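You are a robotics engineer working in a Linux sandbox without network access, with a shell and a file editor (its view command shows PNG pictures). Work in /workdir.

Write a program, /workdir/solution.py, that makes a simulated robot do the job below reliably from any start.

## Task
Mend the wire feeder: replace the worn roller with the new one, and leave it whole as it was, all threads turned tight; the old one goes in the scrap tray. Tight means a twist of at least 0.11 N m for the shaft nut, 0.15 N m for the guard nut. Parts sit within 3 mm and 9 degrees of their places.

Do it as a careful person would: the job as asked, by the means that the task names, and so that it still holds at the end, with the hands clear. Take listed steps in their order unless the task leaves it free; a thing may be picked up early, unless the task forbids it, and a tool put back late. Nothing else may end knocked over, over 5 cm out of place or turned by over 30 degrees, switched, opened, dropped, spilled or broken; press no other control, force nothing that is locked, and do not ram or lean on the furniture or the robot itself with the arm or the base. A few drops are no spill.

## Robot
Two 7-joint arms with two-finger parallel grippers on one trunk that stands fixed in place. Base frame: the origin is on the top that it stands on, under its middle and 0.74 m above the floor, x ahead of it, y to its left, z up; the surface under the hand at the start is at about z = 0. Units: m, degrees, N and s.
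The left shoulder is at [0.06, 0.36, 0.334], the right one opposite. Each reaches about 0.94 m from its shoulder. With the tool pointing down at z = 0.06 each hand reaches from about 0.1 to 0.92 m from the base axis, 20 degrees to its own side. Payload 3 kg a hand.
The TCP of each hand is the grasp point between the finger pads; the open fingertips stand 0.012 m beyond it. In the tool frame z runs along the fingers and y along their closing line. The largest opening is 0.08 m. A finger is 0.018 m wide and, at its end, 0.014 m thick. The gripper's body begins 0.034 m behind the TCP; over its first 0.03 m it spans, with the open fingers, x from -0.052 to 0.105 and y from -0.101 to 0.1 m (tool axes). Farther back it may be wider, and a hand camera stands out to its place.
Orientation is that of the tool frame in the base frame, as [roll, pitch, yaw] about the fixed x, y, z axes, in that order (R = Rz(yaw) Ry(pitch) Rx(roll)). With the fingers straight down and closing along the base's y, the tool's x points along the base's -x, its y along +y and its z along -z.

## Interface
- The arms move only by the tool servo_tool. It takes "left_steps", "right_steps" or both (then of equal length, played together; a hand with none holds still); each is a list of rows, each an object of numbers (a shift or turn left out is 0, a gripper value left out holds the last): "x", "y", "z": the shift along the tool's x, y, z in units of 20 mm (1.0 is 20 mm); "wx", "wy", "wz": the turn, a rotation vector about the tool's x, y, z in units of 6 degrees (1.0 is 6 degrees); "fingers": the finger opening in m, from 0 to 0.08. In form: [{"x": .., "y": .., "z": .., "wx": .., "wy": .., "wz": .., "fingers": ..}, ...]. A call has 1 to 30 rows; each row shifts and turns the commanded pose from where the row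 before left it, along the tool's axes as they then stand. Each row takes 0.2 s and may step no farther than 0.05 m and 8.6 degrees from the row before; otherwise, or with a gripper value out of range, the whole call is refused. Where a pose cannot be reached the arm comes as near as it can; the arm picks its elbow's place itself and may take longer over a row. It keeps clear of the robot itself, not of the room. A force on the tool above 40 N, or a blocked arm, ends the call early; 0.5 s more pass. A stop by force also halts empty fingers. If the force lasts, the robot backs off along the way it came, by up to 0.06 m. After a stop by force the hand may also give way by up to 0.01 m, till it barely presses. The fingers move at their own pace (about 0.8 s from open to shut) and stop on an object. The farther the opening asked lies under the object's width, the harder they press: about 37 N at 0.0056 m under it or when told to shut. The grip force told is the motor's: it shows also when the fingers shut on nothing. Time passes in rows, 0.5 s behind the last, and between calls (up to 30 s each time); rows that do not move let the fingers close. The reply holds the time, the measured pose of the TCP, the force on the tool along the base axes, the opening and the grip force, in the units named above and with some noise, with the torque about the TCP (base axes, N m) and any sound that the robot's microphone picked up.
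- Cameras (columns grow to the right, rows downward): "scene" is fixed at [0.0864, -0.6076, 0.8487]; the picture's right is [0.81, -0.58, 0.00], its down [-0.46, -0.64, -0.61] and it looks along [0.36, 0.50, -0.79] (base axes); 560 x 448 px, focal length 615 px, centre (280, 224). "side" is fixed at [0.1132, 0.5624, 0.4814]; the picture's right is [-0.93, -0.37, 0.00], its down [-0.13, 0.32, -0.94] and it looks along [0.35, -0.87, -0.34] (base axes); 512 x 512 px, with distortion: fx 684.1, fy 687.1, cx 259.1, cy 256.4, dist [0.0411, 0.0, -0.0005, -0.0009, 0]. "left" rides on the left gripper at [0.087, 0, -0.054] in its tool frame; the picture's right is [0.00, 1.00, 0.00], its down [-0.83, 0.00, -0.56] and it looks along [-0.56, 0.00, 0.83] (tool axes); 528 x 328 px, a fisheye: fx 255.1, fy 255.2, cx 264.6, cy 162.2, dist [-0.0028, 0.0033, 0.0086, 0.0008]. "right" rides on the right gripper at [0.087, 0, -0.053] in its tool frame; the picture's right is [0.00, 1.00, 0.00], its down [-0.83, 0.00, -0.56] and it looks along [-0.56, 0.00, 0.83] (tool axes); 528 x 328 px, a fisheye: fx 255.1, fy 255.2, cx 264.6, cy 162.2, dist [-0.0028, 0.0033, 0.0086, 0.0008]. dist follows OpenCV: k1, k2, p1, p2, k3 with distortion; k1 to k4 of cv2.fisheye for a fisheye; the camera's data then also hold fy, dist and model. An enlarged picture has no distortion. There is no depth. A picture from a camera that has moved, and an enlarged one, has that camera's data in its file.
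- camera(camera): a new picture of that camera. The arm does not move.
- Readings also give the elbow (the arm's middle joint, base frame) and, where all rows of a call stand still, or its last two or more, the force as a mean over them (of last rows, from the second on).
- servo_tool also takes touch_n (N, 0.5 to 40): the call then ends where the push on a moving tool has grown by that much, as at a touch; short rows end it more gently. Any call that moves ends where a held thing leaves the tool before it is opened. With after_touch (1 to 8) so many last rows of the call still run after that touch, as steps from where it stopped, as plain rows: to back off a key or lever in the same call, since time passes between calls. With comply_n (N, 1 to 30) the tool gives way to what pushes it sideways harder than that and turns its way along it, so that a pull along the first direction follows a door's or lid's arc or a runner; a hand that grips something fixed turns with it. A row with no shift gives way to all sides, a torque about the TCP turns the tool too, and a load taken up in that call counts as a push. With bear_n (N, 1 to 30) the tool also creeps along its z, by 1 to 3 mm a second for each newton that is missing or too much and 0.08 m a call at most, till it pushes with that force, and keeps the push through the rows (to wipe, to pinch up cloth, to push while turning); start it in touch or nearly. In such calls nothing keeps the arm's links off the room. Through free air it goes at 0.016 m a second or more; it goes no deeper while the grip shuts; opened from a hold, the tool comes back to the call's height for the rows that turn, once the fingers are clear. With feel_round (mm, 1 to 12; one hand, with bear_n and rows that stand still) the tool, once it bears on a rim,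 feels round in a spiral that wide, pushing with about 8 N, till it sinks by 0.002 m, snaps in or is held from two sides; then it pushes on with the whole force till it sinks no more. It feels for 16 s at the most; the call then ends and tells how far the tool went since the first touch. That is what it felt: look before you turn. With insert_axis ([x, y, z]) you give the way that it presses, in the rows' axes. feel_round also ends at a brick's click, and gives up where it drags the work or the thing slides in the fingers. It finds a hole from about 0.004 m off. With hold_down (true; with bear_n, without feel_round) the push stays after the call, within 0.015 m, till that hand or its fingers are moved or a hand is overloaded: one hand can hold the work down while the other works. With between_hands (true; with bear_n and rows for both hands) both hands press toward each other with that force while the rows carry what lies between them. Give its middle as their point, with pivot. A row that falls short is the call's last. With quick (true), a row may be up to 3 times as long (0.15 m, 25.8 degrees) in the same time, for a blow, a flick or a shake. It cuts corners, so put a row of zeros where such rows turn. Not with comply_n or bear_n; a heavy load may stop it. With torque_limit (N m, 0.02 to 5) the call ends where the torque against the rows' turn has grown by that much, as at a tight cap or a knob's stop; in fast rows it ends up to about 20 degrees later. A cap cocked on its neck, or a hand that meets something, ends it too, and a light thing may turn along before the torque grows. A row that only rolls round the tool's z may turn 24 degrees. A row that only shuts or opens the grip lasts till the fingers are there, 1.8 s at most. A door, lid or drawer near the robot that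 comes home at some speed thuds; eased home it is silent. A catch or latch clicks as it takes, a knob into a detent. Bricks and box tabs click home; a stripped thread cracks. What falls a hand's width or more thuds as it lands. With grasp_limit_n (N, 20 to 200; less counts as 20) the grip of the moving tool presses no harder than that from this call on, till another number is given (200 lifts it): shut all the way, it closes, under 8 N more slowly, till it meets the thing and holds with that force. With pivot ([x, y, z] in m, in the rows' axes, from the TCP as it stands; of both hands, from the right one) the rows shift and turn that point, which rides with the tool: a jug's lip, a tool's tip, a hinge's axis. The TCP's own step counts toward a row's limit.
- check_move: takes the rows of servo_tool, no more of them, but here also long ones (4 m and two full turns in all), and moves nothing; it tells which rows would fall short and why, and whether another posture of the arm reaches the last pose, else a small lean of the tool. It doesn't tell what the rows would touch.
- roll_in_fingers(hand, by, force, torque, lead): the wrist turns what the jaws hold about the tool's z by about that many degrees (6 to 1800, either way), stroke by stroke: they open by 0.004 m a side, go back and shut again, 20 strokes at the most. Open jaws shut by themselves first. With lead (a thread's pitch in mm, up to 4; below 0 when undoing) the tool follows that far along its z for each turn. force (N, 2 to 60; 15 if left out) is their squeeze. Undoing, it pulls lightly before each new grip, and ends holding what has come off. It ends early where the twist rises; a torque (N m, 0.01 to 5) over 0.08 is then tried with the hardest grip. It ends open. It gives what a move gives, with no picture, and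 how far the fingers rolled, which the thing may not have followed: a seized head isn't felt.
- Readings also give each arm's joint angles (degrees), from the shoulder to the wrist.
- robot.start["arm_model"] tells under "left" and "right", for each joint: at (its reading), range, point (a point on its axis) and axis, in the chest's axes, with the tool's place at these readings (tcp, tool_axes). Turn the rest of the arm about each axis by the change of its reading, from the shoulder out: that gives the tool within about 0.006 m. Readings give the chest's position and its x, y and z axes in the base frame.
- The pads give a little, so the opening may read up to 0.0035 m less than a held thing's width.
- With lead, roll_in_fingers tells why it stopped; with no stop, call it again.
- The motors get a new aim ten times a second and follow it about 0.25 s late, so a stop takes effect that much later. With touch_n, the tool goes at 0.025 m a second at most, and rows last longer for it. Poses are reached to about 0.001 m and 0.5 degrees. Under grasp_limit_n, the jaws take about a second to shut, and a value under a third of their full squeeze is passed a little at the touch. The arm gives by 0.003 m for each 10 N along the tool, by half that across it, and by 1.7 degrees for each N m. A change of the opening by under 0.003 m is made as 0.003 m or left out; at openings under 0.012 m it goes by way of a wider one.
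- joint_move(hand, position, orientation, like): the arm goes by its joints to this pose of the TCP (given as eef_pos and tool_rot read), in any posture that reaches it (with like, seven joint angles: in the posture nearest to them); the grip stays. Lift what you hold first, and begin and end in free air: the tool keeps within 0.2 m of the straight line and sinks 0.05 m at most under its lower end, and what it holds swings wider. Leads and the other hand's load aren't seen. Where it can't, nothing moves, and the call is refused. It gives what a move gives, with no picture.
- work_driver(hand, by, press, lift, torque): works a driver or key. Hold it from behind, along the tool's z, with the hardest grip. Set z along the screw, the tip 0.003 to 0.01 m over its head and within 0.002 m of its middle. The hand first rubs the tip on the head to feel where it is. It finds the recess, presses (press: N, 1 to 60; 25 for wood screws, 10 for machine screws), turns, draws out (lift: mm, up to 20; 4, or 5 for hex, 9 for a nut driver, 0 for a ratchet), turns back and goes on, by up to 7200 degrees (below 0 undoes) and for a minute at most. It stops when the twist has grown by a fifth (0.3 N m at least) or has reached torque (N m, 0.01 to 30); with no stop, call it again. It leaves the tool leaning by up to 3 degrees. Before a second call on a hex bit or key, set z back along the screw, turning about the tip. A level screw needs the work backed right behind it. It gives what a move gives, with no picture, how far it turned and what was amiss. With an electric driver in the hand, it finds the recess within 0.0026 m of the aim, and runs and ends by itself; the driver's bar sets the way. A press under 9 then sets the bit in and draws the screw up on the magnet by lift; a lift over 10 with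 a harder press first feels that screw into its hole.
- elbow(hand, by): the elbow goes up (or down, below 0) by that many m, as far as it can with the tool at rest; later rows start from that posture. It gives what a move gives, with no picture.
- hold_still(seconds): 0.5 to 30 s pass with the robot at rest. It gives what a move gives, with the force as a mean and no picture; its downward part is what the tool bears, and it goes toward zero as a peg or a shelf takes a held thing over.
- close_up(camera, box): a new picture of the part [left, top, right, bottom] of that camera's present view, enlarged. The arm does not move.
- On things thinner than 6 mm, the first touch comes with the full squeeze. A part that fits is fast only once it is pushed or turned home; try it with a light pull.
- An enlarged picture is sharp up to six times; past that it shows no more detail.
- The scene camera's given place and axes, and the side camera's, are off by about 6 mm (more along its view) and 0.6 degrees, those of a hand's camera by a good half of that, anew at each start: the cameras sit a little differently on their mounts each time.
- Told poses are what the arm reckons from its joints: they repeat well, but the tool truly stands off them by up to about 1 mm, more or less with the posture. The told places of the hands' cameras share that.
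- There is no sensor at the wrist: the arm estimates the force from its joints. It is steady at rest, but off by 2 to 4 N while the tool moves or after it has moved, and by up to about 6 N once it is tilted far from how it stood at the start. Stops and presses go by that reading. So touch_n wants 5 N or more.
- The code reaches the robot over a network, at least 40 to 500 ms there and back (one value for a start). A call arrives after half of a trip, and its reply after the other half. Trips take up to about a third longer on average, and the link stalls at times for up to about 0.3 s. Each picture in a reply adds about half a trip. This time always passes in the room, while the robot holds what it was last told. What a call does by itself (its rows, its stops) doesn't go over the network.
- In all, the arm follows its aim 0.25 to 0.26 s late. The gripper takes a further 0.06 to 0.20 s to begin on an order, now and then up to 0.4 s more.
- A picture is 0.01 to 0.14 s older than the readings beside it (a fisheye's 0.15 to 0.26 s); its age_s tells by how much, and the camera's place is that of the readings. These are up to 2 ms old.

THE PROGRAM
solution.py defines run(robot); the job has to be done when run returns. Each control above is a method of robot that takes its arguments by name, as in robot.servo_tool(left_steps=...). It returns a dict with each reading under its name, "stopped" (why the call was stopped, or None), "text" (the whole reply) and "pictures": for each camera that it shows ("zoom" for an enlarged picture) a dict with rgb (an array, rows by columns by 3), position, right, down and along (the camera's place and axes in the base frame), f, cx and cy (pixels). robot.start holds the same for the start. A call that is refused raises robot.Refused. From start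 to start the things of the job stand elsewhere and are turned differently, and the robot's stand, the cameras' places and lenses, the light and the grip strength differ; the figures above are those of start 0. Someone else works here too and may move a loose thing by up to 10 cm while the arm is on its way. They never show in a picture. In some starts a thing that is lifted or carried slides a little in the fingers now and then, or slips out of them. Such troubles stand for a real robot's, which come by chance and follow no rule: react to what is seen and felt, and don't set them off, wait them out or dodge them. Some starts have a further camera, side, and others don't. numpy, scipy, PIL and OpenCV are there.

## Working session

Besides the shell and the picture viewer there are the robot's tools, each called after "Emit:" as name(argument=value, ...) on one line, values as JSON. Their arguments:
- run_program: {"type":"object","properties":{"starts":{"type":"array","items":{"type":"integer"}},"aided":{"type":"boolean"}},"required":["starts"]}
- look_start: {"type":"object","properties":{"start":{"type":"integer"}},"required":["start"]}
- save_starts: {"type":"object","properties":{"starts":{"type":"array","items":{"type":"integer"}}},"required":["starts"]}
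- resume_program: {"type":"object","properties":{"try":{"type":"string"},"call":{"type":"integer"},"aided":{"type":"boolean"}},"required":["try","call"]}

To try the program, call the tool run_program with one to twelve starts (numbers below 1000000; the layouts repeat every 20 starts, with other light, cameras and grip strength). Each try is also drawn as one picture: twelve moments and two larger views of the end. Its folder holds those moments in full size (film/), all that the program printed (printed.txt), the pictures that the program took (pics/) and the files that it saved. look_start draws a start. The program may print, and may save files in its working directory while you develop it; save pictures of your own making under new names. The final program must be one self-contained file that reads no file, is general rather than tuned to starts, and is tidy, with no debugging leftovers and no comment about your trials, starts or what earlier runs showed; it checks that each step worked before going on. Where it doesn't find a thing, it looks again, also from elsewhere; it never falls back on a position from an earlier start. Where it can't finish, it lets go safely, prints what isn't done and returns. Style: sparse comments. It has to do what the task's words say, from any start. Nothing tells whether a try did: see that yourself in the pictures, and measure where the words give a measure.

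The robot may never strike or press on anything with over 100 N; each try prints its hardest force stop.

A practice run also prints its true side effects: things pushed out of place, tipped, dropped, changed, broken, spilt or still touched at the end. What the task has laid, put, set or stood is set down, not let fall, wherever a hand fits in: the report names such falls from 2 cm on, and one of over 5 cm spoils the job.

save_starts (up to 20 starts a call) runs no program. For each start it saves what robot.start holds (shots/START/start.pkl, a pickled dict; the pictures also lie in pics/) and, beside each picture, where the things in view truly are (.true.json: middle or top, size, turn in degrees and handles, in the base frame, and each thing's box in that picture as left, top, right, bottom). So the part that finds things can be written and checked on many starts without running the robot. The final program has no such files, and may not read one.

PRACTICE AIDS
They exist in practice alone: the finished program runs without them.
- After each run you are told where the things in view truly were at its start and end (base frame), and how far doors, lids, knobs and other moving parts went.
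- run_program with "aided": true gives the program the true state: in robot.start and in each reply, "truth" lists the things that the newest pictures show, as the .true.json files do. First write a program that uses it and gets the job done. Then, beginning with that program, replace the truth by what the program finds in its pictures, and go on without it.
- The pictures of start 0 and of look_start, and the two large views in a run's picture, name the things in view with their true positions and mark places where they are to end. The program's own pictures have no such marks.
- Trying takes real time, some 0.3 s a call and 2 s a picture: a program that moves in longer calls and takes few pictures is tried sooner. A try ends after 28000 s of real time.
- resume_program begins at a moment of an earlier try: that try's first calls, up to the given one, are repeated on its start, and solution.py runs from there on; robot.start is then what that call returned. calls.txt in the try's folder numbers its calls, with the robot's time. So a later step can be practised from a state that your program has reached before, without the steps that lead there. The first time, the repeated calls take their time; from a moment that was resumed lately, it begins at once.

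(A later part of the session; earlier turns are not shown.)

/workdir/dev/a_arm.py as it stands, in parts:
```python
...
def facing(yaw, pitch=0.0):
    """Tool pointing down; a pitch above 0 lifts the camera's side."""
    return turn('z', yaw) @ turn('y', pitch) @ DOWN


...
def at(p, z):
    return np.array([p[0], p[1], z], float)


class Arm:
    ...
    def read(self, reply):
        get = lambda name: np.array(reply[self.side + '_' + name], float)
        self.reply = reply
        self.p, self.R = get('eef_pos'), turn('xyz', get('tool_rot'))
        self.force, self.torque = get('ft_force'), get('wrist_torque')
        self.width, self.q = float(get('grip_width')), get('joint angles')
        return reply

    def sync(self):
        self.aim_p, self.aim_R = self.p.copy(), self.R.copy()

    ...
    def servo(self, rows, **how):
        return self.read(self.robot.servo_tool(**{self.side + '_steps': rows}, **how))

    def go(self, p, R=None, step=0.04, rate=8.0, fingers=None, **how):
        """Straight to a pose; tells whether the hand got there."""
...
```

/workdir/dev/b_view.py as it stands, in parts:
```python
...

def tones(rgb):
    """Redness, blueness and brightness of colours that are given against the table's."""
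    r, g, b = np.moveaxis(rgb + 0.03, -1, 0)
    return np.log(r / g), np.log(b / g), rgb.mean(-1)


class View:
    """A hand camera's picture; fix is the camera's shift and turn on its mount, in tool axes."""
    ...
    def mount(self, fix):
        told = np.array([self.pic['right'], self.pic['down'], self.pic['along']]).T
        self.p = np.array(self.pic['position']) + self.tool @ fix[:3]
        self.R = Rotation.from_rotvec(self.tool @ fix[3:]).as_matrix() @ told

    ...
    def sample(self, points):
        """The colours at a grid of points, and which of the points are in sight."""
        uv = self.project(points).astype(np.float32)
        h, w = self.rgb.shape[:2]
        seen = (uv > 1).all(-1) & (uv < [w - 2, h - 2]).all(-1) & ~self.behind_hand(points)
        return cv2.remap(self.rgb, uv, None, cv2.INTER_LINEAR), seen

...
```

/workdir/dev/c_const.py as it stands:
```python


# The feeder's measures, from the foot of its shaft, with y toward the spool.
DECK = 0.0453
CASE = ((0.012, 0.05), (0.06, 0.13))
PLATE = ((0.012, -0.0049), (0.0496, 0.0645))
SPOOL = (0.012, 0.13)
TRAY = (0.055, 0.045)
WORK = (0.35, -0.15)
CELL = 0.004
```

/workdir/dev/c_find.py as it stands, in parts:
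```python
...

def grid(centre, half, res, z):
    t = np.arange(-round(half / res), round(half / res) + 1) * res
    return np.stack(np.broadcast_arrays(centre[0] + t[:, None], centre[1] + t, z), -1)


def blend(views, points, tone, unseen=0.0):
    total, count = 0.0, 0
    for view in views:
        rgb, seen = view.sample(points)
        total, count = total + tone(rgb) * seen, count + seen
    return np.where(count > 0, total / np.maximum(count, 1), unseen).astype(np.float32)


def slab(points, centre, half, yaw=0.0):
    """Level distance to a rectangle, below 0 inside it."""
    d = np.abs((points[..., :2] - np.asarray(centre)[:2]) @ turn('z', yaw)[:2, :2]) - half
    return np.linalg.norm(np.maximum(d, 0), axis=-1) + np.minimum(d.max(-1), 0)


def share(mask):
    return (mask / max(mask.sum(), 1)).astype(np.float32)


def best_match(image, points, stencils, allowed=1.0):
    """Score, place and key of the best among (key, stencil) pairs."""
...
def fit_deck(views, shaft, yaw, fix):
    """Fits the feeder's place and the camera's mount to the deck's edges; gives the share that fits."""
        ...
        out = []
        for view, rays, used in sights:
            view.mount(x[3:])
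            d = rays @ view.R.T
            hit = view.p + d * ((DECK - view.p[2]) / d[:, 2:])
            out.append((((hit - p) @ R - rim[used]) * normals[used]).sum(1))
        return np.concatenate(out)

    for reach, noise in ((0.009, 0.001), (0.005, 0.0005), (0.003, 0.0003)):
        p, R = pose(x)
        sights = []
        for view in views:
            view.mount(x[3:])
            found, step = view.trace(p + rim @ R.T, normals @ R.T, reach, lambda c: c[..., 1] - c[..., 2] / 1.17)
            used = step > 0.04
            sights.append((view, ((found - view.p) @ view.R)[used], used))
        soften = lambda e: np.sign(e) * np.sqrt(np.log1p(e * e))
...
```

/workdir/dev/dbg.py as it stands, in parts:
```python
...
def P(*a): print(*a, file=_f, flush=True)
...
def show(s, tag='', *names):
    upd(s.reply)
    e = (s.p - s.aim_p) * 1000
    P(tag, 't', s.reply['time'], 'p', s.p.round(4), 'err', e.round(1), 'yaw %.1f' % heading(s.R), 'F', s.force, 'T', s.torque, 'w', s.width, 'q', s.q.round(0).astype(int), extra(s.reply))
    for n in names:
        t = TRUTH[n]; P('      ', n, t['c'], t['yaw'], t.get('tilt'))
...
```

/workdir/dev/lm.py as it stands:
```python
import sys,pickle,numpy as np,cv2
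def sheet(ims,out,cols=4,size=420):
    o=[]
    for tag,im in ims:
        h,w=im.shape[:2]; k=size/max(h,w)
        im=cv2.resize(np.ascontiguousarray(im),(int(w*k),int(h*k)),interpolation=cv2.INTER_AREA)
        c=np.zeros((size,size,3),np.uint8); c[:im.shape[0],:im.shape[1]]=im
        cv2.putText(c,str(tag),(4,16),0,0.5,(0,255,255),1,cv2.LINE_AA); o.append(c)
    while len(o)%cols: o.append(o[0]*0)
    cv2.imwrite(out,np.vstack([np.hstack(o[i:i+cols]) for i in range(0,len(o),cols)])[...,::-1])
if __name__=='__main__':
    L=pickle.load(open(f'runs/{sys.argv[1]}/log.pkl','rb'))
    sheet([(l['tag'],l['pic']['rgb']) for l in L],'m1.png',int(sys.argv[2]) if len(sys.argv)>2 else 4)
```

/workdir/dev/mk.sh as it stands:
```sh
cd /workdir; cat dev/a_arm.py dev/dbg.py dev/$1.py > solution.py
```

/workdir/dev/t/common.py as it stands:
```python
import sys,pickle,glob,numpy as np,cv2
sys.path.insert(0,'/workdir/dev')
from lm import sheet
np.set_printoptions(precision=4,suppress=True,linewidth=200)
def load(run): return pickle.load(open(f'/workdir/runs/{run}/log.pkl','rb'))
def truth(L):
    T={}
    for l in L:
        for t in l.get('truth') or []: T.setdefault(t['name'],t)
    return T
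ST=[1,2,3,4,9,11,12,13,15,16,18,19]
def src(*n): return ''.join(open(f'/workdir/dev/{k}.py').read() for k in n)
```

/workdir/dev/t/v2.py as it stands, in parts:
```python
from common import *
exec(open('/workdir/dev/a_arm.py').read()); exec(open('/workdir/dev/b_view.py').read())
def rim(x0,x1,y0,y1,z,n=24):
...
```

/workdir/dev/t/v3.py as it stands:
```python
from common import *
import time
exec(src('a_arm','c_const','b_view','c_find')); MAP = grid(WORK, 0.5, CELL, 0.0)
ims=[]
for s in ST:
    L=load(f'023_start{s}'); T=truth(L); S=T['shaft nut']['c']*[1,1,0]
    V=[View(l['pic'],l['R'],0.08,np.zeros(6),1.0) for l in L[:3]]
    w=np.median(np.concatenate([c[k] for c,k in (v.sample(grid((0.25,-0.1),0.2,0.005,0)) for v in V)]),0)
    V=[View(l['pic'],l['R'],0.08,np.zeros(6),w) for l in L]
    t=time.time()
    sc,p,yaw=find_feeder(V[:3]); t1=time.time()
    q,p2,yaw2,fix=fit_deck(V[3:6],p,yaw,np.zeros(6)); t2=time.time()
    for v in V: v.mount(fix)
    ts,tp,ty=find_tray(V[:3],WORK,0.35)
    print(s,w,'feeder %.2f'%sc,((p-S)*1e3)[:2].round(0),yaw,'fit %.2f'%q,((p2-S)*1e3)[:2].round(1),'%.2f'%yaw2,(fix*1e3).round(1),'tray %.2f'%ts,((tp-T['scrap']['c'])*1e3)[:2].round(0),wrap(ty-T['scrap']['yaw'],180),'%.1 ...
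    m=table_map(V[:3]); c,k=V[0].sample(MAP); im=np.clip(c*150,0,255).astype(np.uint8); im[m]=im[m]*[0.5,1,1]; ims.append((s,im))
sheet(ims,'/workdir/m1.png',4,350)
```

View /workdir/m1.png

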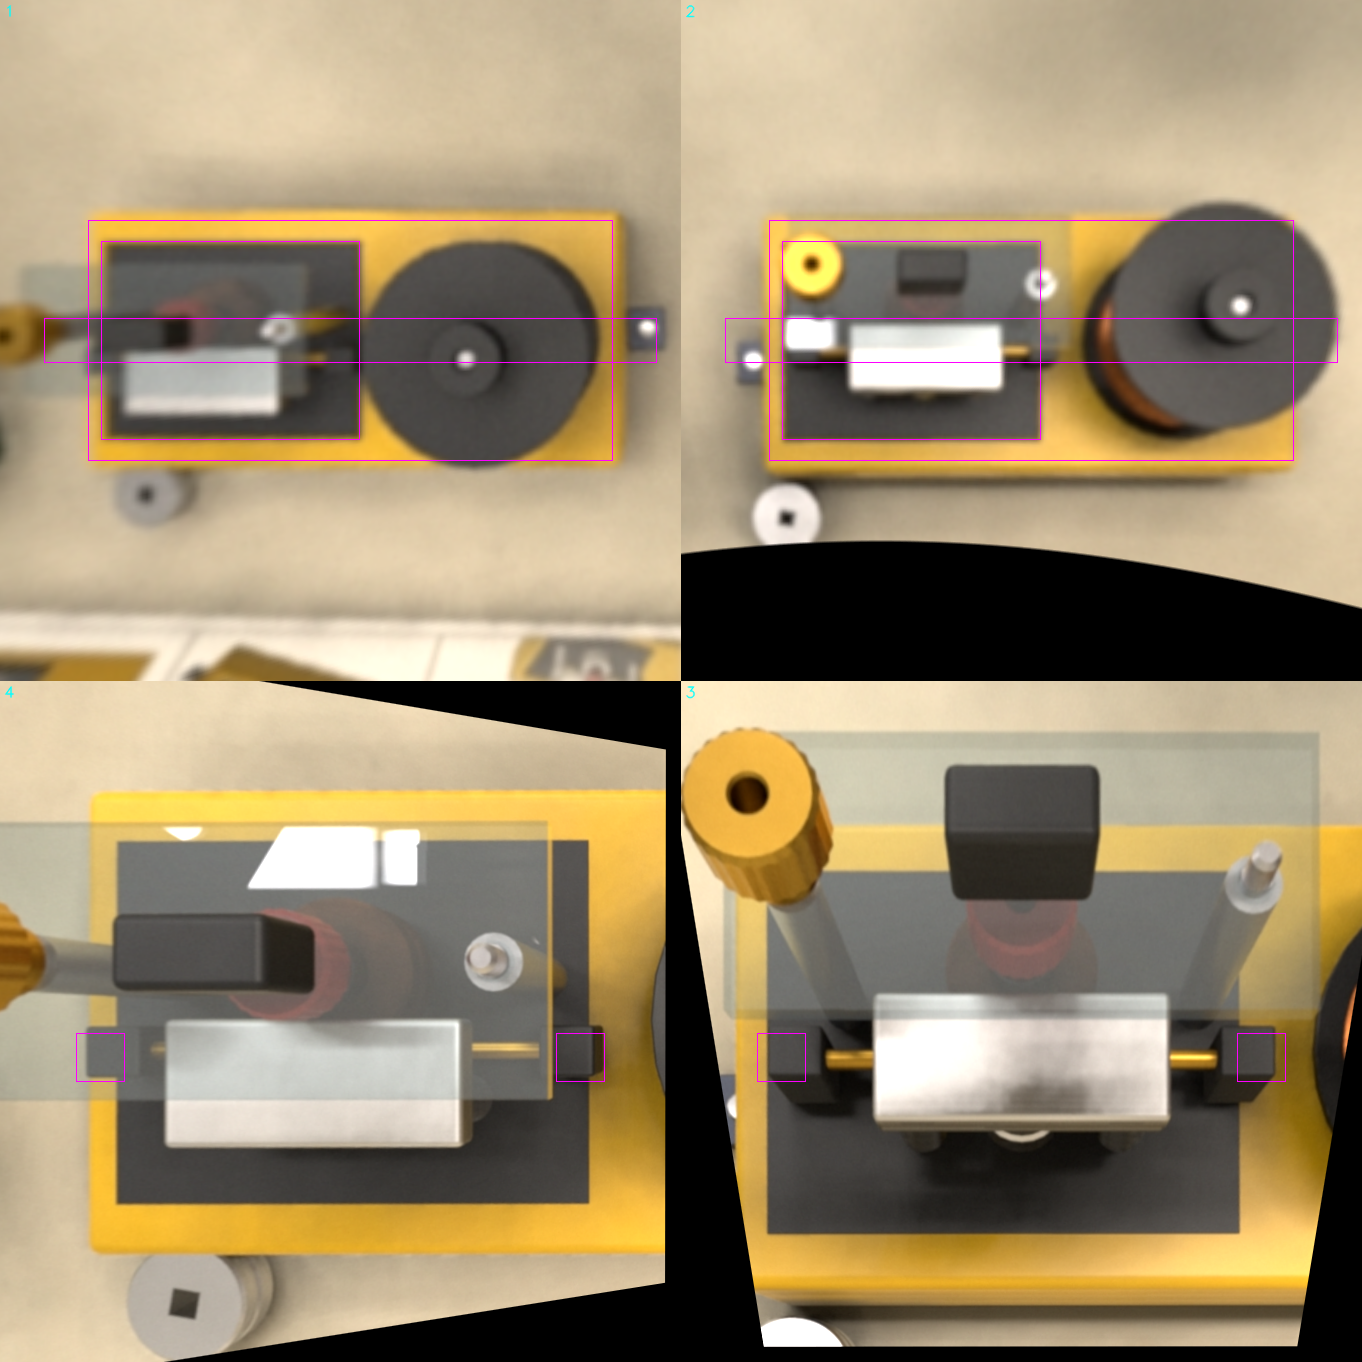

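```bash
cd /workdir && python3 - <<'E'
s=open('dev/c_const.py').read()
s=s.replace("CASE = ((0.012, 0.05), (0.06, 0.13))","CASE = ((0.012, 0.0555), (0.0635, 0.1335))")
open('dev/c_const.py','w').write(s)
s=open('dev/c_find.py').read()
s=s.replace("((0.009, 0.001), (0.005, 0.0005), (0.003, 0.0003))","((0.011, 0.004), (0.008, 0.002), (0.005, 0.0007), (0.003, 0.0003))")
open('dev/c_find.py','w').write(s)
E
(cd dev/t && python3 v3.py | cut -d']' -f2- | cut -c1-120)
cat > dev/e9.py <<'E'
def run(robot):
    R = Arm(robot, 'right'); L = Arm(robot, 'left')
    R.go([0.30, -0.62, 0.38])
    S = np.array([0.368, -0.13, 0.16])
    L.go(at(S, 0.3), facing(-90)); L.go(S); show(L, 'S')
    for p, Rr in [((0.25, -0.2, 0.02), facing(-90)), ((0.2, -0.25, 0.02), facing(0)), ((0.2, -0.25, 0.02), facing(-90)), ((0.48, -0.39, 0.02), facing(-90)), ((0.1, 0.0, 0.02), facing(-90)), ((0.14, 0.15, 0.02), facing(-90))]:
        a = L.aim_p.copy(), L.aim_R.copy()
        rows = L.rows(at(p, 0.16), Rr, 0.2, 45); L.aim_p, L.aim_R = at(p, 0.16), Rr; rows += L.rows(np.array(p), Rr, 0.2, 45); L.aim_p, L.aim_R = a
        r = robot.check_move(left_steps=rows); P(p, {k: v for k, v in r.items()})
    for k in range(3):
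        L.go((0.17, 0.05, 0.16)); L.go((0.17, 0.05, 0.05)); show(L, 'bench'); L.go((0.17, 0.05, 0.16)); L.go(S); show(L, 'S')
    for by in (0.1, 0.1):
        L.read(robot.elbow(hand='left', by=by)); show(L, 'elbow'); P(L.reply['left_elbow'])
    for k in range(3):
        L.go((0.17, 0.05, 0.16)); L.go((0.17, 0.05, 0.05)); show(L, 'bench'); L.go((0.17, 0.05, 0.16)); L.go(S); show(L, 'S')
    for k in range(3):
        L.go(S, facing(-180)); show(L, 'a'); L.servo([{'wz': -4.0}] * 10); L.sync(); show(L, 'b')
E
bash dev/mk.sh e9
```

```text
 feeder 0.44 [-4. -4.] 0 fit 0.78 [ 0.6 -0.6] 0.14 [-0.7  2.7 -0.7 -3.6 -3.5 -1.6] tray 0.85 [3. 1.] 1.0 0.5 0.1 1.2
 feeder 0.52 [-2.  4.] 0 fit 0.80 [0.2 0.1] 0.40 [ 3.5  0.5 -4.2 -1.2  0.8 -0.3] tray 0.90 [ 3. -2.] 1.0 0.5 0.1 1.3
 feeder 0.49 [2. 4.] -1 fit 0.81 [0.2 0.5] -0.21 [-2.1 -2.3  2.6  2.3 -4.5  1.2] tray 0.91 [1. 1.] 2.0 0.6 0.1 1.3
 feeder 0.52 [2. 4.] 0 fit 0.81 [ 0.2 -0.1] 0.06 [-0.7 -0.9  2.7  5.  -1.2  1.1] tray 0.89 [0. 0.] 1.0 0.6 0.1 1.3
 feeder 0.54 [-2.  2.] 0 fit 0.80 [-0.1  0. ] -0.05 [ 2.1  0.9  2.3  0.4  1.9 -0.2] tray 0.88 [ 0. -2.] -2.0 0.6 0.1 1.2
 feeder 0.52 [-0.  2.] 1 fit 0.71 [ 0.5 -0.3] 0.30 [-3.6  1.2 -0.4 -2.2  6.4 -0.8] tray 0.85 [-0. -2.] 1.0 0.5 0.1 1.3
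 feeder 0.54 [-0.  0.] 0 fit 0.80 [-0.2  0.1] -0.07 [ 6.9  0.5 -9.1  2.7 -1.9  0.3] tray 0.90 [0. 0.] 1.0 0.5 0.1 1.2
 feeder 0.48 [-2.  0.] -1 fit 0.79 [-0.3 -0.2] 0.12 [-3.9 -0.4  3.4  0.7  1.1  0.3] tray 0.87 [ 0. -1.] -1.0 0.5 0.1 1.2
 feeder 0.53 [-2.  0.] 0 fit 0.80 [-0.3  0.6] -0.12 [ 5.8  0.4 -3.8  3.2 -2.5  0.2] tray 0.87 [-1.  2.] -1.0 0.5 0.1 1.2
 feeder 0.45 [-2.  4.] -1 fit 0.74 [ 0.3 -0.4] 0.14 [-4.2  0.2 -0.6  1.5  0.5  0.2] tray 0.89 [2. 0.] 0.0 0.5 0.1 1.2
 feeder 0.52 [-2.  0.] -1 fit 0.80 [-0.4 -0.3] 0.20 [ 1.9 -1.1  4.8  0.3  0.4  0.4] tray 0.88 [-0.  0.] 2.0 0.5 0.1 1.2
 feeder 0.47 [-2.  0.] -1 fit 0.80 [ 0.  -0.1] -0.12 [-0.7 -0.5  0.9 -0.8 -2.8  0.1] tray 0.89 [-2. -1.] 1.0 0.5 0.1 1.1
```

Emit:
run_program(starts=[0])

```text
start 0: the program ran to its end; ended at 87 s after 43 calls; force stops 0; side effects: none; picture: runs/024_start0/film.png
truly, at the start (base frame, m): new roller middle [0.288, -0.252, 0.008], turned 86.0 degrees; shaft collar middle [0.368, -0.13, 0.069], turned -90.0 degrees; pressure yoke middle [0.395, -0.13, 0.06], turned -90.0 degrees; roller guard middle [0.368, -0.13, 0.106], turned -90.0 degrees; shaft nut middle [0.368, -0.13, 0.082], turned -90.0 degrees; guard nut middle [0.368, -0.178, 0.109], turned -90.0 degrees; worn roller middle [0.368, -0.13, 0.057], turned -90.0 degrees; scrap top [0.377, -0.346, 0.004], turned -15.0 degrees; spool nut middle [0.38, 0.0, 0.098], turned -90.0 degrees; wire spool middle [0.38, 0.0, 0.068], turned -90.0 degrees; feeder leaflet middle [0.623, -0.209, 0.133], turned -88.0 degrees; scrap tray middle [0.377, -0.346, 0.015], turned -15.0 degrees
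truly, at the end (base frame, m): new roller middle [0.288, -0.252, 0.008], turned 86.0 degrees; shaft collar middle [0.368, -0.13, 0.069], turned -90.0 degrees; pressure yoke middle [0.395, -0.13, 0.06], turned -90.0 degrees; roller guard middle [0.368, -0.13, 0.106], turned -90.0 degrees; shaft nut middle [0.368, -0.13, 0.082], turned -90.0 degrees; guard nut middle [0.368, -0.178, 0.109], turned -90.0 degrees; worn roller middle [0.368, -0.13, 0.057], turned -90.0 degrees; scrap top [0.377, -0.346, 0.004], turned -15.0 degrees; spool nut middle [0.38, 0.0, 0.098], turned -90.0 degrees; wire spool middle [0.38, 0.0, 0.068], turned -90.0 degrees; scrap tray middle [0.377, -0.346, 0.015], turned -15.0 degrees; feeder leaflet middle [0.623, -0.209, 0.133], turned -88.0 degrees; stem sleeve middle [0.265, 0.26, 0.028], turned 90.0 degrees; centre disc middle [0.475, 0.27, 0.014], turned 90.0 degrees
```

```bash
cd /workdir && cut -c1-700 runs/024_start0/log.txt
```

```text
S t 6.9 p [ 0.3676 -0.1304  0.1605] err [-0.4 -0.4  0.5] yaw -90.0 F [-0.4  0.5  0.8] T [-0.15 -0.17  0.04] w 0.08 q [ 12  28  48 119 -29  45 -13] []
(0.25, -0.2, 0.02) {'stopped': None, 'text': 'every row is in reach', 'every row is in reach': '', 'pictures': {}}
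(0.2, -0.25, 0.02) {'stopped': None, 'text': "left hand would fall short: row 3 (row 3: the arm would meet the robot's body; short by 0.066 m and 0.0 degrees; no clear posture reaches the last pose from here; it does with the tool turned by [-15.0, 0.0, 0.0] degrees about the base axes)", 'left hand would fall short': "row 3 (row 3: the arm would meet the robot's body; short by 0.066 m and 0.0 degrees; no clear posture reaches the last pose from here; it does with the tool turned by [-15.0, 0.0, 0.0] degrees about the base axes)", 'pictures': {}}
(0.2, -0.25, 0.02) {'stopped': None, 'text': "left hand would fall short: row 3 (row 3: the arm would meet the robot's body; short by 0.089 m and 0.0 degrees; no clear posture reaches the last pose from here; it does with the tool turned by [0.0, 15.0, 0.0] degrees about the base axes)", 'left hand would fall short': "row 3 (row 3: the arm would meet the robot's body; short by 0.089 m and 0.0 degrees; no clear posture reaches the last pose from here; it does with the tool turned by [0.0, 15.0, 0.0] degrees about the base axes)", 'pictures': {}}
(0.48, -0.39, 0.02) {'stopped': None, 'text': 'left hand would fall short: row 2, 3 (row 2: the arm is stretched; short by 0.054 m and 0.0 degrees; no clear posture reaches the last pose from here)', 'left hand would fall short': 'row 2, 3 (row 2: the arm is stretched; short by 0.054 m and 0.0 degrees; no clear posture reaches the last pose from here)', 'pictures': {}}
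(0.1, 0.0, 0.02) {'stopped': None, 'text': "left hand would fall short: row 3 (row 3: the arm would meet the robot's body; short by 0.124 m and 0.0 degrees; no clear posture reaches the last pose from here)", 'left hand would fall short': "row 3 (row 3: the arm would meet the robot's body; short by 0.124 m and 0.0 degrees; no clear posture reaches the last pose from here)", 'pictures': {}}
(0.14, 0.15, 0.02) {'stopped': None, 'text': 'left hand would fall short: row 2, 3 (row 2: joint 2, 4 at its end (1 is at the shoulder); short by 0.032 m and 0.0 degrees; another posture of the arm reaches the last pose)', 'left hand would fall short': 'row 2, 3 (row 2: joint 2, 4 at its end (1 is at the shoulder); short by 0.032 m and 0.0 degrees; another posture of the arm reaches the last pose)', 'pictures': {}}
bench t 12.4 p [0.1701 0.0494 0.0503] err [ 0.1 -0.6  0.3] yaw -90.0 F [ 0.4 -0.7  1.7] T [ 0.17 -0.12  0.09] w 0.08 q [-22 -36 112 159  81  33 -74] []
S t 15.9 p [ 0.368  -0.1298  0.1599] err [ 0.   0.2 -0.1] yaw -90.0 F [ 0.2 -0.4  0.7] T [ 0.1  -0.16 -0.05] w 0.08 q [-61 -42 114 117  48  55 -63] []
bench t 19.3 p [0.1697 0.0501 0.051 ] err [-0.3  0.1  1. ] yaw -90.1 F [-1.   0.3  1.4] T [-0.05 -0.26  0.07] w 0.08 q [-27 -29 116 160  76  27 -72] []
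S t 22.9 p [ 0.3681 -0.1306  0.1601] err [ 0.1 -0.6  0.1] yaw -90.0 F [-0.8 -0.6  0.7] T [ 0.12 -0.17  0.1 ] w 0.08 q [-62 -40 116 118  46  53 -62] []
bench t 26.4 p [0.1696 0.0496 0.0508] err [-0.4 -0.4  0.8] yaw -90.0 F [-1.2  0.1  2. ] T [-0.05 -0.35  0.07] w 0.08 q [-29 -27 118 160  74  25 -72] []
S t 30.0 p [ 0.3673 -0.1298  0.1601] err [-0.7  0.2  0.1] yaw -90.0 F [-0.8 -0.1  0.2] T [-0.07 -0.24 -0.03] w 0.08 q [-64 -37 119 118  42  51 -60] []
elbow t 31.6 p [ 0.3675 -0.1302  0.1601] err [-0.5 -0.2  0.1] yaw -90.0 F [ 0.5 -0.5  0. ] T [ 0.07 -0.12  0.02] w 0.08 q [-89 -23 146 120  19  42 -45] []
[0.1021, 0.174, 0.599]
elbow t 33.0 p [ 0.368  -0.1304  0.1604] err [ 0.  -0.4  0.4] yaw -90.0 F [-0.4  0.4  1.5] T [ 0.2  -0.17  0.03] w 0.08 q [-106  -20  163  121    9   41  -38] []
[0.131, 0.1929, 0.6049]
bench t 36.9 p [0.1697 0.0501 0.0505] err [-0.3  0.1  0.5] yaw -90.1 F [0.4 0.5 1. ] T [-0.04 -0.11  0.11] w 0.08 q [-68 -12 150 164  44   8 -51] []
S t 41.7 p [ 0.3677 -0.1306  0.1599] err [-0.3 -0.6 -0.1] yaw -90.0 F [-0.7 -1.   0.8] T [ 0.07 -0.26 -0.02] w 0.08 q [-72 -30 127 119  34  47 -54] []
bench t 46.1 p [0.1701 0.0498 0.0506] err [ 0.1 -0.2  0.6] yaw -89.9 F [0.9 0.6 0.8] T [-0.05 -0.2   0.05] w 0.08 q [-66 -12 148 164  47   9 -53] []
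S t 50.8 p [ 0.3681 -0.1301  0.16  ] err [ 0.1 -0.1  0. ] yaw -90.1 F [ 0.2 -0.9  0.2] T [ 0.15 -0.11  0.06] w 0.08 q [  7  31  53 119 -34  47 -10] []
bench t 55.2 p [0.1698 0.0498 0.0506] err [-0.2 -0.2  0.6] yaw -90.2 F [-0.5 -1.3  0.7] T [ 0.09 -0.27  0.08] w 0.08 q [-68 -12 150 164  45   8 -52] []
S t 60.1 p [ 0.3679 -0.13    0.1601] err [-0.1  0.   0.1] yaw -90.1 F [-1.  -0.5 -0.2] T [ 0.1  -0.24 -0.08] w 0.08 q [-71 -31 126 119  34  47 -55] []
a t 63.3 p [ 0.3678 -0.1304  0.1603] err [-0.2 -0.4  0.3] yaw 179.7 F [-0.3 -0.3  0.5] T [ 0.1  -0.09  0.03] w 0.08 q [ -84  -24  141  120   22   43 -137] []
b t 66.0 p [ 0.3682 -0.1303  0.1604] err [0. 0. 0.] yaw 60.2 F [-0.3  0.1  0.2] T [ 0.03 -0.25  0.07] w 0.08 q [-56 -51 107 116  58  61  82] []
a t 73.7 p [ 0.3677 -0.1302  0.1599] err [-0.3 -0.2 -0.1] yaw 179.7 F [ 0.1 -0.2  0.8] T [ 0.09 -0.19  0.  ] w 0.08 q [ -84  -24  141  120   23   42 -138] []
b t 76.4 p [ 0.368  -0.1301  0.1603] err [0. 0. 0.] yaw 60.1 F [0.8 0.5 0.7] T [-0.07 -0.06 -0.04] w 0.08 q [-56 -51 107 117  58  61  82] []
a t 84.1 p [ 0.3682 -0.1297  0.1601] err [0.2 0.3 0.1] yaw 179.5 F [-1.8 -0.7  0.3] T [ 0.   -0.33  0.07] w 0.08 q [ -85  -24  142  121   22   42 -138] []
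b t 87.0 p [ 0.3677 -0.1303  0.1602] err [0. 0. 0.] yaw 59.6 F [ 0.7 -0.3 -0.7] T [ 0.1  -0.2   0.05] w 0.08 q [-56 -51 107 117  58  61  81] []
```

```bash
cd /workdir && cp dev/a_arm.py dev/old/a_arm_v1.py && cat > dev/a_head.py <<'E'
"""Replaces the wire feeder's worn roller. The left hand works; the right one holds the yoke."""
import cv2
import numpy as np
from scipy.ndimage import distance_transform_edt, gaussian_filter1d
from scipy.optimize import least_squares
from scipy.spatial.transform import Rotation

DOWN = np.diag([-1.0, 1.0, -1.0])
UP = np.array([0.0, 0.0, 1.0])
EYE = np.array([0.087, 0.0, -0.0535])
GAZE = np.array([-0.5613, 0.0, 0.8276])
PINCH = 0.006
TRAVEL = 0.17
GRIP = 40

WORK = (0.35, -0.15)
CELL = 0.004
OVERVIEWS = (((0.22, -0.15, 0.33), 0), ((0.33, 0.0, 0.33), -90), ((0.38, -0.15, 0.33), -180))
REST = {'left': (0.25, 0.10, 0.32), 'right': (0.30, -0.62, 0.38)}
TRAY = (0.055, 0.045)

# The feeder's measures, from the foot of its shaft, with y toward the spool.
DECK = 0.0453
CASE = ((0.012, 0.0555), (0.0635, 0.1335))
PLATE = ((0.012, -0.0049), (0.0496, 0.0645))
SPOOL = (0.012, 0.13)
FITTINGS = [  # centre, half sides, rounding, top
    (CASE[0], (0.011, 0.155), 0.0, 0.008),
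    (SPOOL, (0, 0), 0.049, 0.091), (SPOOL, (0, 0), 0.016, 0.107),
    ((0, 0), (0, 0), 0.009, 0.049), ((0, 0), (0.004, 0.004), 0.0, 0.063), ((0, 0), (0, 0), 0.003, 0.083),
    ((0, -0.048), (0, 0), 0.003, 0.111), ((0, 0.048), (0, 0), 0.003, 0.104)]
for way in (-1, 1):
    FITTINGS += [((0, 0.048 * way), (0, 0), 0.006, 0.095), ((0.035, 0.026 * way), (0, 0), 0.003, 0.063),
                 ((0.0195, 0.058 * way), (0.006, 0.005), 0.0, 0.063), ((0.0195, 0.036 * way), (0, 0.018), 0.002, 0.059)]


class Slipped(Exception):
    """The part isn't in the fingers."""


class Stuck(Exception):
    """A step can't be done."""


def turn(axis, deg):
    return Rotation.from_euler(axis, deg, degrees=True).as_matrix()


def facing(yaw, pitch=0.0):
    """Tool pointing down; a pitch above 0 lifts the camera's side."""
    return turn('z', yaw) @ turn('y', pitch) @ DOWN


def wrap(a, period=360.0):
    return (a + period / 2) % period - period / 2


def heading(R):
    return wrap(np.degrees(np.arctan2(R[1, 1], R[0, 1])) - 90)


def pitch_of(R):
    return np.degrees(np.arcsin(R[2, 0]))


def angle(A, B):
    return np.degrees(Rotation.from_matrix(A.T @ B).magnitude())


def at(p, z):
    return np.array([p[0], p[1], z], float)


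def apart(a, b):
    return np.linalg.norm(np.asarray(a)[..., :2] - np.asarray(b)[:2], axis=-1)


def ramp(v, lo, hi):
    return np.clip((v - lo) / (hi - lo), 0, 1)


def grid(centre, half, res, z):
    t = np.arange(-round(half / res), round(half / res) + 1) * res
    return np.stack(np.broadcast_arrays(centre[0] + t[:, None], centre[1] + t, z), -1)


def slab(points, centre, half, yaw=0.0):
    """Level distance to a rectangle, below 0 inside it."""
    c, s = np.cos(np.radians(yaw)), np.sin(np.radians(yaw))
    x, y = points[..., 0] - centre[0], points[..., 1] - centre[1]
    u, v = np.abs(c * x + s * y) - half[0], np.abs(c * y - s * x) - half[1]
    return np.hypot(np.maximum(u, 0), np.maximum(v, 0)) + np.minimum(np.maximum(u, v), 0)


MAP = grid(WORK, 0.5, CELL, 0.0)


def on_map(layer, points):
    cell = np.clip(np.round((points[..., :2] - MAP[0, 0, :2]) / CELL).astype(int), 0, len(MAP) - 1)
    return layer[cell[..., 0], cell[..., 1]]
E
python3 - <<'E'
s=open('/workdir/dev/b_view.py').read()
a=s.index('EYE = '); b=s.index('def tones')
s=s[:a]+s[b:]
open('/workdir/dev/b_view.py','w').write(s)
s=open('/workdir/dev/c_find.py').read()
a=s.index('def grid('); b=s.index('def blend(')
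s=s[:a]+s[b:]
a=s.index('def slab('); b=s.index('def share(')
s=s[:a]+s[b:]
s+='''

def shadow(view, solids, centre, half, res):
    """Which cells of a level grid the solids cover, as the view sees them."""
    n = round(half / res)
    mask = np.zeros((2 * n + 1, 2 * n + 1), np.uint8)
    for solid in solids:
        q = view.p + (solid - view.p) * ((centre[2] - view.p[2]) / (solid[:, 2:] - view.p[2]))
        corners = np.round(((q - centre)[:, 1::-1] / res + n) * 16).astype(np.int32)
        cv2.fillConvexPoly(mask, cv2.convexHull(corners), 1, shift=4)
    return mask > 0


def match_outline(view, part, near, span, turns, res, allowed=None):
    """Score, foot and turn of the part's outline where it fits best, resting at near's height."""
    centre = near + UP * part.height / 2
    half = part.reach + 0.006
    points = grid(centre, span + half, res, centre[2])

    def stencil(R):
        mask = shadow(view, part.placed(near + UP * part.lift(R), R), centre, half, res)
        return share(mask) - share(~mask & (distance_transform_edt(~mask) * res < 0.003))

    allowed = (apart(points, near) <= span) & (True if allowed is None else allowed(points))
    image = blend([view], points, part.tone, 0.4)
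    score, p, R = best_match(image, points, ((R, stencil(R)) for R in turns), allowed)
    return score, at(p, near[2] + part.lift(R)), R


def match_square(view, top, span):
    """Contrast, middle and heading of a roller's square hole."""
    points, local = grid(top, span + 0.012, 0.0002, top[2]), grid((0, 0), 0.011, 0.0002, 0)

    def stencil(yaw):
        d = slab(local, (0, 0), (0.0045, 0.0045), yaw)
        return share((d < 0) & (d > -0.0025)) - share((d > 0) & (d < 0.0025))

    image = blend([view], points, lambda rgb: -np.log(rgb.mean(-1) + 0.1))
    level = np.median(image[apart(points, top) < 0.015])
    image = ramp(image - level, 0.1, 0.45).astype(np.float32)
    allowed = apart(points, top) <= span
    yaw = best_match(image, points, ((a, stencil(a)) for a in range(0, 90, 6)), allowed)[2]
    return best_match(image, points, ((a, stencil(a)) for a in range(yaw - 5, yaw + 6)), allowed)
'''
open('/workdir/dev/c_find.py','w').write(s)
E
cat > dev/d_part.py <<'E'


def drum(radius, lo, hi):
    a = np.radians(np.arange(0, 360, 15))
    return np.array([(radius * np.cos(k), radius * np.sin(k), z) for k in a for z in (lo, hi)])


def block(x, y, lo, hi):
    return np.array([(i, j, z) for i in (-x, x) for j in (-y, y) for z in (lo, hi)])


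class Part:
    """A part and where it is. Its frame stands at its foot; the jaws pinch it at its waist."""

    def __init__(self, name, solids, tone, width, waist, seat, tip, plan=None):
        self.name, self.solids, self.tone, self.width, self.waist = name, solids, tone, width, waist
        self.seat, self.tip, self.plan = np.array(seat, float), tip, plan
        self.points = np.concatenate(solids)
        self.height = self.points[:, 2].max()
        self.radius = apart(self.points, (0, 0)).max()
        self.reach = np.hypot(self.radius, self.height)
        self.state, self.p, self.R = 'seated', None, np.eye(3)
        self.offset = self.twist = None

    def placed(self, p, R):
        return [p + solid @ R.T for solid in self.solids]

    def lift(self, R):
        """How far the foot lies over the lowest point."""
        return min(0.0, (self.points @ R[2]).min()) * -1 if R[2, 2] > 0.99 else -(self.points @ R[2]).min()

    def middle(self):
        return self.p + self.R[:, 2] * self.waist


def make_parts():
    roller = [drum(0.019, 0, 0.016)]
    return (
        Part('guard nut', [drum(0.0068, 0, 0.007), drum(0.0118, 0.007, 0.019)], yellow, 0.0235, 0.0138, (0, -0.048, 0.099), 0.111),
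        Part('guard', [block(0.007, 0.014, 0.004, 0.022)], black, 0.0133, 0.015, (0, 0, 0.095), 0.111, (0.028, 0.06)),
        Part('yoke', [block(0.015, 0.035, 0.023, 0.031)], steel, 0.0693, 0.029, (0.027, 0, 0.045), 0.063, (0.015, 0.035)),
        Part('shaft nut', [drum(0.0068, 0, 0.006), drum(0.0113, 0.006, 0.018)], crimson, 0.0226, 0.013, (0, 0, 0.073), 0.083),
        Part('collar', [drum(0.0078, 0, 0.008)], black, 0.0148, 0.0075, (0, 0, 0.065), 0.083),
        Part('worn roller', roller, rust, 0.0374, 0.013, (0, 0, 0.049), 0.083),
        Part('new roller', roller, steel, 0.0374, 0.013, (0, 0, 0.049), 0.083))


def sheet(x0, x1, y, depth, step=0.006):
    xs, ys = (np.linspace(a, b, int(np.ceil((b - a) / step)) + 1) for a, b in ((x0, x1), (-y, y)))
    return np.array([(i, j, -depth) for i in xs for j in ys])


PALM = np.concatenate([
    sheet(-0.02, 0.02, 0.102, 0.034), sheet(-0.033, 0.033, 0.102, 0.058, 0.011), sheet(-0.035, 0.035, 0.102, 0.1, 0.025),
    sheet(-0.055, 0, 0.021, 0.045), sheet(0.073, 0.108, 0.019, 0.051), sheet(-0.055, 0.11, 0.021, 0.066, 0.011),
    drum(0.055, -0.12, -0.17), drum(0.065, -0.22, -0.28)])


def hand_shape(opening):
    fingers = [(x, way * (opening / 2 + k * np.interp(depth, (0.008, 0.034), (0.0145, 0.027))), -depth)
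               for depth in np.arange(-0.012, 0.034, 0.0075) for x in np.linspace(-0.009, 0.009, 5)
               for k in (0, 0.25, 0.5, 0.75, 1) for way in (-1, 1)]
    return np.concatenate([fingers, PALM])
E
cat > dev/e_arm.py <<'E'


class Arm:
    def __init__(self, robot, side):
        self.robot, self.side = robot, side
        model = robot.start['arm_model'][side]
        chest = np.array(robot.start['chest axes']).T
        self.base = np.array(robot.start['chest position']) + chest @ model['point'][0]
        self.wrist_range = model['range'][6]
        self.shoulder_sense = np.sign((chest @ model['axis'][0])[2])
        self.wrist_sense = np.sign((chest @ model['axis'][6])[2])
        self.lens = robot.start['pictures'][side]
        self.fix, self.white, self.load = np.zeros(6), np.ones(3), None
        self.read(robot.start)
        self.sync()

    def read(self, reply):
        get = lambda name: np.array(reply[self.side + '_' + name], float)
        self.stopped = reply['stopped']
        self.p, self.R = get('eef_pos'), turn('xyz', get('tool_rot'))
        self.force, self.torque = get('ft_force'), get('wrist_torque')
        self.width, self.q = float(get('grip_width')), get('joint angles')

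    def sync(self):
        self.aim_p, self.aim_R = self.p.copy(), self.R.copy()

    def bearing(self, p):
        return np.degrees(np.arctan2(p[1] - self.base[1], p[0] - self.base[0]))

    def wrist_for(self, p, R):
        """The last joint's angle at a pose, with the elbow up."""
        return self.wrist_sense * wrap(heading(R) - self.bearing(p) + 45) - self.wrist_sense * 45

    def rows(self, start, end, step, rate):
        (p0, R0), (p, R) = start, end
        swing = wrap(heading(R) - heading(R0))
        if abs(swing) > 45:
            wrist = self.wrist_sense * (self.wrist_for(p, R) - self.wrist_for(p0, R0))
            swing += 360 * round((wrist + wrap(self.bearing(p) - self.bearing(p0)) - swing) / 360)
        rest = Rotation.from_matrix(R0.T @ turn('z', -swing) @ R).as_rotvec()
        whole = abs(swing) + np.degrees(np.linalg.norm(rest))
        n = int(max(1, np.ceil(np.linalg.norm(p - p0) / step), np.ceil(whole / rate)))
        Rs = [turn('z', swing * i / n) @ R0 @ Rotation.from_rotvec(rest * i / n).as_matrix() for i in range(n + 1)]
        out = []
        for A, B in zip(Rs, Rs[1:]):
            shift = A.T @ (p - p0) / n / 0.02
            spin = Rotation.from_matrix(A.T @ B).as_rotvec(degrees=True) / 6
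            out.append(dict(zip(('x', 'y', 'z', 'wx', 'wy', 'wz'), map(float, [*shift, *spin]))))
        return out

    def reaches(self, *poses):
        way = [(self.aim_p, self.aim_R), *poses]
        rows = [row for a, b in zip(way, way[1:]) for row in self.rows(a, b, 0.15, 40)]
        return 'fall short' not in self.robot.check_move(**{self.side + '_steps': rows})['text']

    def servo(self, rows, **how):
        self.read(self.robot.servo_tool(**{self.side + '_steps': rows}, **how))
        if self.stopped:
            self.sync()
        self.check_load()

    def check_load(self):
        if self.load and not self.holds(self.load):
            part, self.load = self.load, None
            part.state, part.p = 'lost', self.p + self.R @ part.offset
            self.sync()
            raise Slipped(part)

    def holds(self, part):
        return abs(self.width - part.width) < 0.003

    def go(self, p, R=None, step=0.04, fingers=None, **how):
        """Straight to a pose; tells whether the hand got there."""
        p, R = np.array(p, float), self.aim_R if R is None else R
        rows = self.rows((self.aim_p, self.aim_R), (p, R), step, 8.0)
        if fingers is not None:
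            rows[0]['fingers'] = float(fingers)
        for i in range(0, len(rows), 30):
            self.servo(rows[i:i + 30], **how)
            if self.stopped:
                return False
        if np.linalg.norm(self.p - p) > 0.006 or angle(self.R, R) > 3:
            self.sync()
            return False
        # Half of what a free move misses by is taken for drift of the commanded pose.
        trust = 0.0 if how else 0.5
        self.aim_p = p + trust * (self.p - p)
        self.aim_R = R @ Rotation.from_rotvec(trust * Rotation.from_matrix(R.T @ self.R).as_rotvec()).as_matrix()
        return True

    def lower(self, z, step=0.002, touch=5):
        """Down to a height or to a touch; tells whether it touched."""
        return not self.go(at(self.aim_p, z), step=step, touch_n=touch)

    def rise(self, z=TRAVEL):
        if self.p[2] < z - 0.005:
            self.go(at(self.aim_p, z), step=0.02)

    def hover(self, p, R, fingers=None):
        """Over a place by way of free air, with the elbow up."""
        self.rise()
        p = at(p, max(p[2], TRAVEL))
        there = self.go(p, R, fingers=fingers)
        if not there or abs(self.q[2]) > 35:
            there = self.swing_to(p, R) or there
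        return there

    def swing_to(self, p, R):
        like = [self.shoulder_sense * self.bearing(p), 15, 0, 125, 0, 35, self.wrist_for(p, R)]
        try:
            self.read(self.robot.joint_move(
                hand=self.side, position=p.tolist(), like=[float(a) for a in like],
                orientation=Rotation.from_matrix(R).as_euler('xyz', degrees=True).tolist()))
        except self.robot.Refused:
            return False
        self.sync()
        self.check_load()
        return self.go(p, R)

    def grip(self, opening=0.0):
        if opening:
            self.load = None
        self.servo([{'fingers': float(min(opening, 0.08))}], grasp_limit_n=GRIP)

    def roll(self, by, first=()):
        """Turns the tool clockwise, seen from above, after the rows given."""
        n = int(np.ceil(abs(by) / 24))
        self.aim_R = self.aim_R @ turn('z', by)
        self.servo([*first] + [{'wz': by / n / 6}] * n)

    def wait(self, seconds):
        self.read(self.robot.hold_still(seconds=seconds))
        self.check_load()

    def look(self, target=None, radius=None):
        """A new picture, enlarged around a target where one is given."""
        self.wait(0.5)
        if target is None:
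            pic = self.robot.camera(camera=self.side)['pictures'][self.side]
        else:
            d = self.R.T @ (target - self.p) - EYE
            x, y, z = d[1], d @ np.cross(GAZE, [0, 1, 0]), d @ GAZE
            k = self.lens['f'] * np.arctan2(np.hypot(x, y), z) / max(np.hypot(x, y), 1e-9)
            h, w = self.lens['rgb'].shape[:2]
            half = np.clip(self.lens['f'] * np.arctan(radius / np.linalg.norm(d)), 44, h / 2 - 1)
            u, v = np.clip([self.lens['cx'] + k * x, self.lens['cy'] + k * y], half, [w - half, h - half])
            box = [float(a) for a in (u - half, v - half, u + half, v + half)]
            pic = self.robot.close_up(camera=self.side, box=box)['pictures']['zoom']
        return View(pic, self.R, self.width, self.fix, self.white)
E
cat > dev/t/v5.py <<'E'
from common import *
import time
exec(src('a_head','b_view','c_find','d_part'))
parts={p.name:p for p in make_parts()}
st=pickle.load(open('/workdir/shots/0/start.pkl','rb'))
for side in ('left','right'):
    m=st['arm_model'][side]; print(side,np.array(m['axis'])[[0,6]],m['range'])
print(np.cross(GAZE,[0,1,0]))
for s in ST:
    L=load(f'023_start{s}'); T=truth(L); S=T['shaft nut']['c']*[1,1,0]
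    V=[View(l['pic'],l['R'],0.08,np.zeros(6),1.0) for l in L[:3]]
    w=np.median(np.concatenate([c[k] for c,k in (v.sample(grid((0.25,-0.1),0.2,0.005,0)) for v in V)]),0)
    V=[View(l['pic'],l['R'],0.08,np.zeros(6),w) for l in L]
    q,p2,yaw2,fix=fit_deck(V[3:6],S,0,np.zeros(6))
    for v in V: v.mount(fix)
    c=T['new roller']['c']; out=[]
    for v in V[:3]:
        sc,p,R=match_outline(v,parts['new roller'],at(WORK,0),0.35,[np.eye(3)],0.0015); out.append('%.2f/%d'%(sc,apart(p,c)*1e3))
    t=time.time()
    for v in V[6:]:
        sc,p,R=match_outline(v,parts['new roller'],at(c,0)+[0.004,0.003,0],0.015,[np.eye(3)],0.0003)
        k,h,yaw=match_square(v,at(p,0.016),0.004)
        out.append('| %.2f %s sq %.2f %s %d'%(sc,((p-c)*1e3)[:2].round(1),k,((h-c)*1e3)[:2].round(1),wrap(yaw-T['new roller']['yaw'],90)))
    print(s,*out,'%.1f'%(time.time()-t))
E
cd dev/t && python3 v5.py
```

```text
left [[ 0.      0.     -1.    ]
 [-0.0011  0.0003  1.    ]] [[-164.0, 164.0], [-99.0, 99.0], [-164.0, 164.0], [6.0, 174.0], [-164.0, 164.0], [-33.0, 179.0], [-209.0, 119.0]]
right [[ 0.      0.      1.    ]
 [-0.001  -0.0011 -1.    ]] [[-164.0, 164.0], [-99.0, 99.0], [-164.0, 164.0], [6.0, 174.0], [-164.0, 164.0], [-33.0, 179.0], [-209.0, 119.0]]
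[-0.8276  0.     -0.5613]
1 0.73/3 0.76/3 0.76/2 | 0.83 [-0.8 -0.6] sq 0.92 [ 0.6 -0.2] 0 | 0.83 [-0.5 -0.6] sq 0.91 [ 0.7 -0.4] 0 0.2
2 0.71/2 0.76/3 0.79/1 | 0.83 [-1.4  0. ] sq 0.93 [-0.4  0.4] 0 | 0.82 [-1.1  0. ] sq 0.93 [-0.1  0.4] 0 0.2
3 0.66/3 0.54/84 0.79/2 | 0.81 [0.4 0.3] sq 0.91 [0.4 1.5] -1 | 0.79 [0.4 0.3] sq 0.92 [0.6 1.5] -1 0.2
4 0.60/53 0.53/58 0.61/2 | 0.82 [ 0.4 -0.6] sq 0.92 [0.6 0. ] 1 | 0.83 [ 0.7 -0.6] sq 0.91 [0.5 0. ] 1 0.2
9 0.59/3 0.66/3 0.81/4 | 0.82 [-1.4 -0.6] sq 0.92 [-0.6 -0.2] -1 | 0.81 [-1.7 -0.6] sq 0.92 [-0.7 -0.6] -1 0.2
11 0.71/2 0.76/4 0.81/3 | 0.82 [-0.5 -0.3] sq 0.91 [0.7 0.3] 0 | 0.83 [-0.5 -0.3] sq 0.93 [0.7 0.1] -1 0.2
12 0.59/75 0.64/1 0.73/1 | 0.79 [ 1.6 -0.6] sq 0.90 [-0.6 -0.4] 0 | 0.80 [ 0.7 -0.3] sq 0.91 [-0.1 -0.3] 0 0.2
13 0.64/4 0.64/3 0.83/3 | 0.82 [-1.1 -0.9] sq 0.93 [-0.7 -0.5] 1 | 0.82 [-0.8 -0.6] sq 0.93 [-0.6 -0.6] 1 0.2
15 0.73/2 0.73/3 0.79/3 | 0.83 [-1.1  0.3] sq 0.92 [-0.1  0.5] 0 | 0.83 [-0.8  0.3] sq 0.93 [0.  0.5] 0 0.2
16 0.62/21 0.52/68 0.60/1 | 0.79 [ 0.7 -1.2] sq 0.88 [-0.1 -0.6] 0 | 0.80 [ 0.7 -1.2] sq 0.90 [-0.1 -0.6] 1 0.2
18 0.67/5 0.59/5 0.74/2 | 0.83 [-1.7 -0.9] sq 0.92 [-1.1 -0.5] -1 | 0.82 [-1.4 -0.6] sq 0.92 [-0.8 -0.4] -1 0.3
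19 0.68/3 0.63/5 0.75/3 | 0.82 [-1.4  0. ] sq 0.90 [-0.4  0.2] 0 | 0.81 [-0.8  0. ] sq 0.92 [-0.2  0.4] 0 0.3
```

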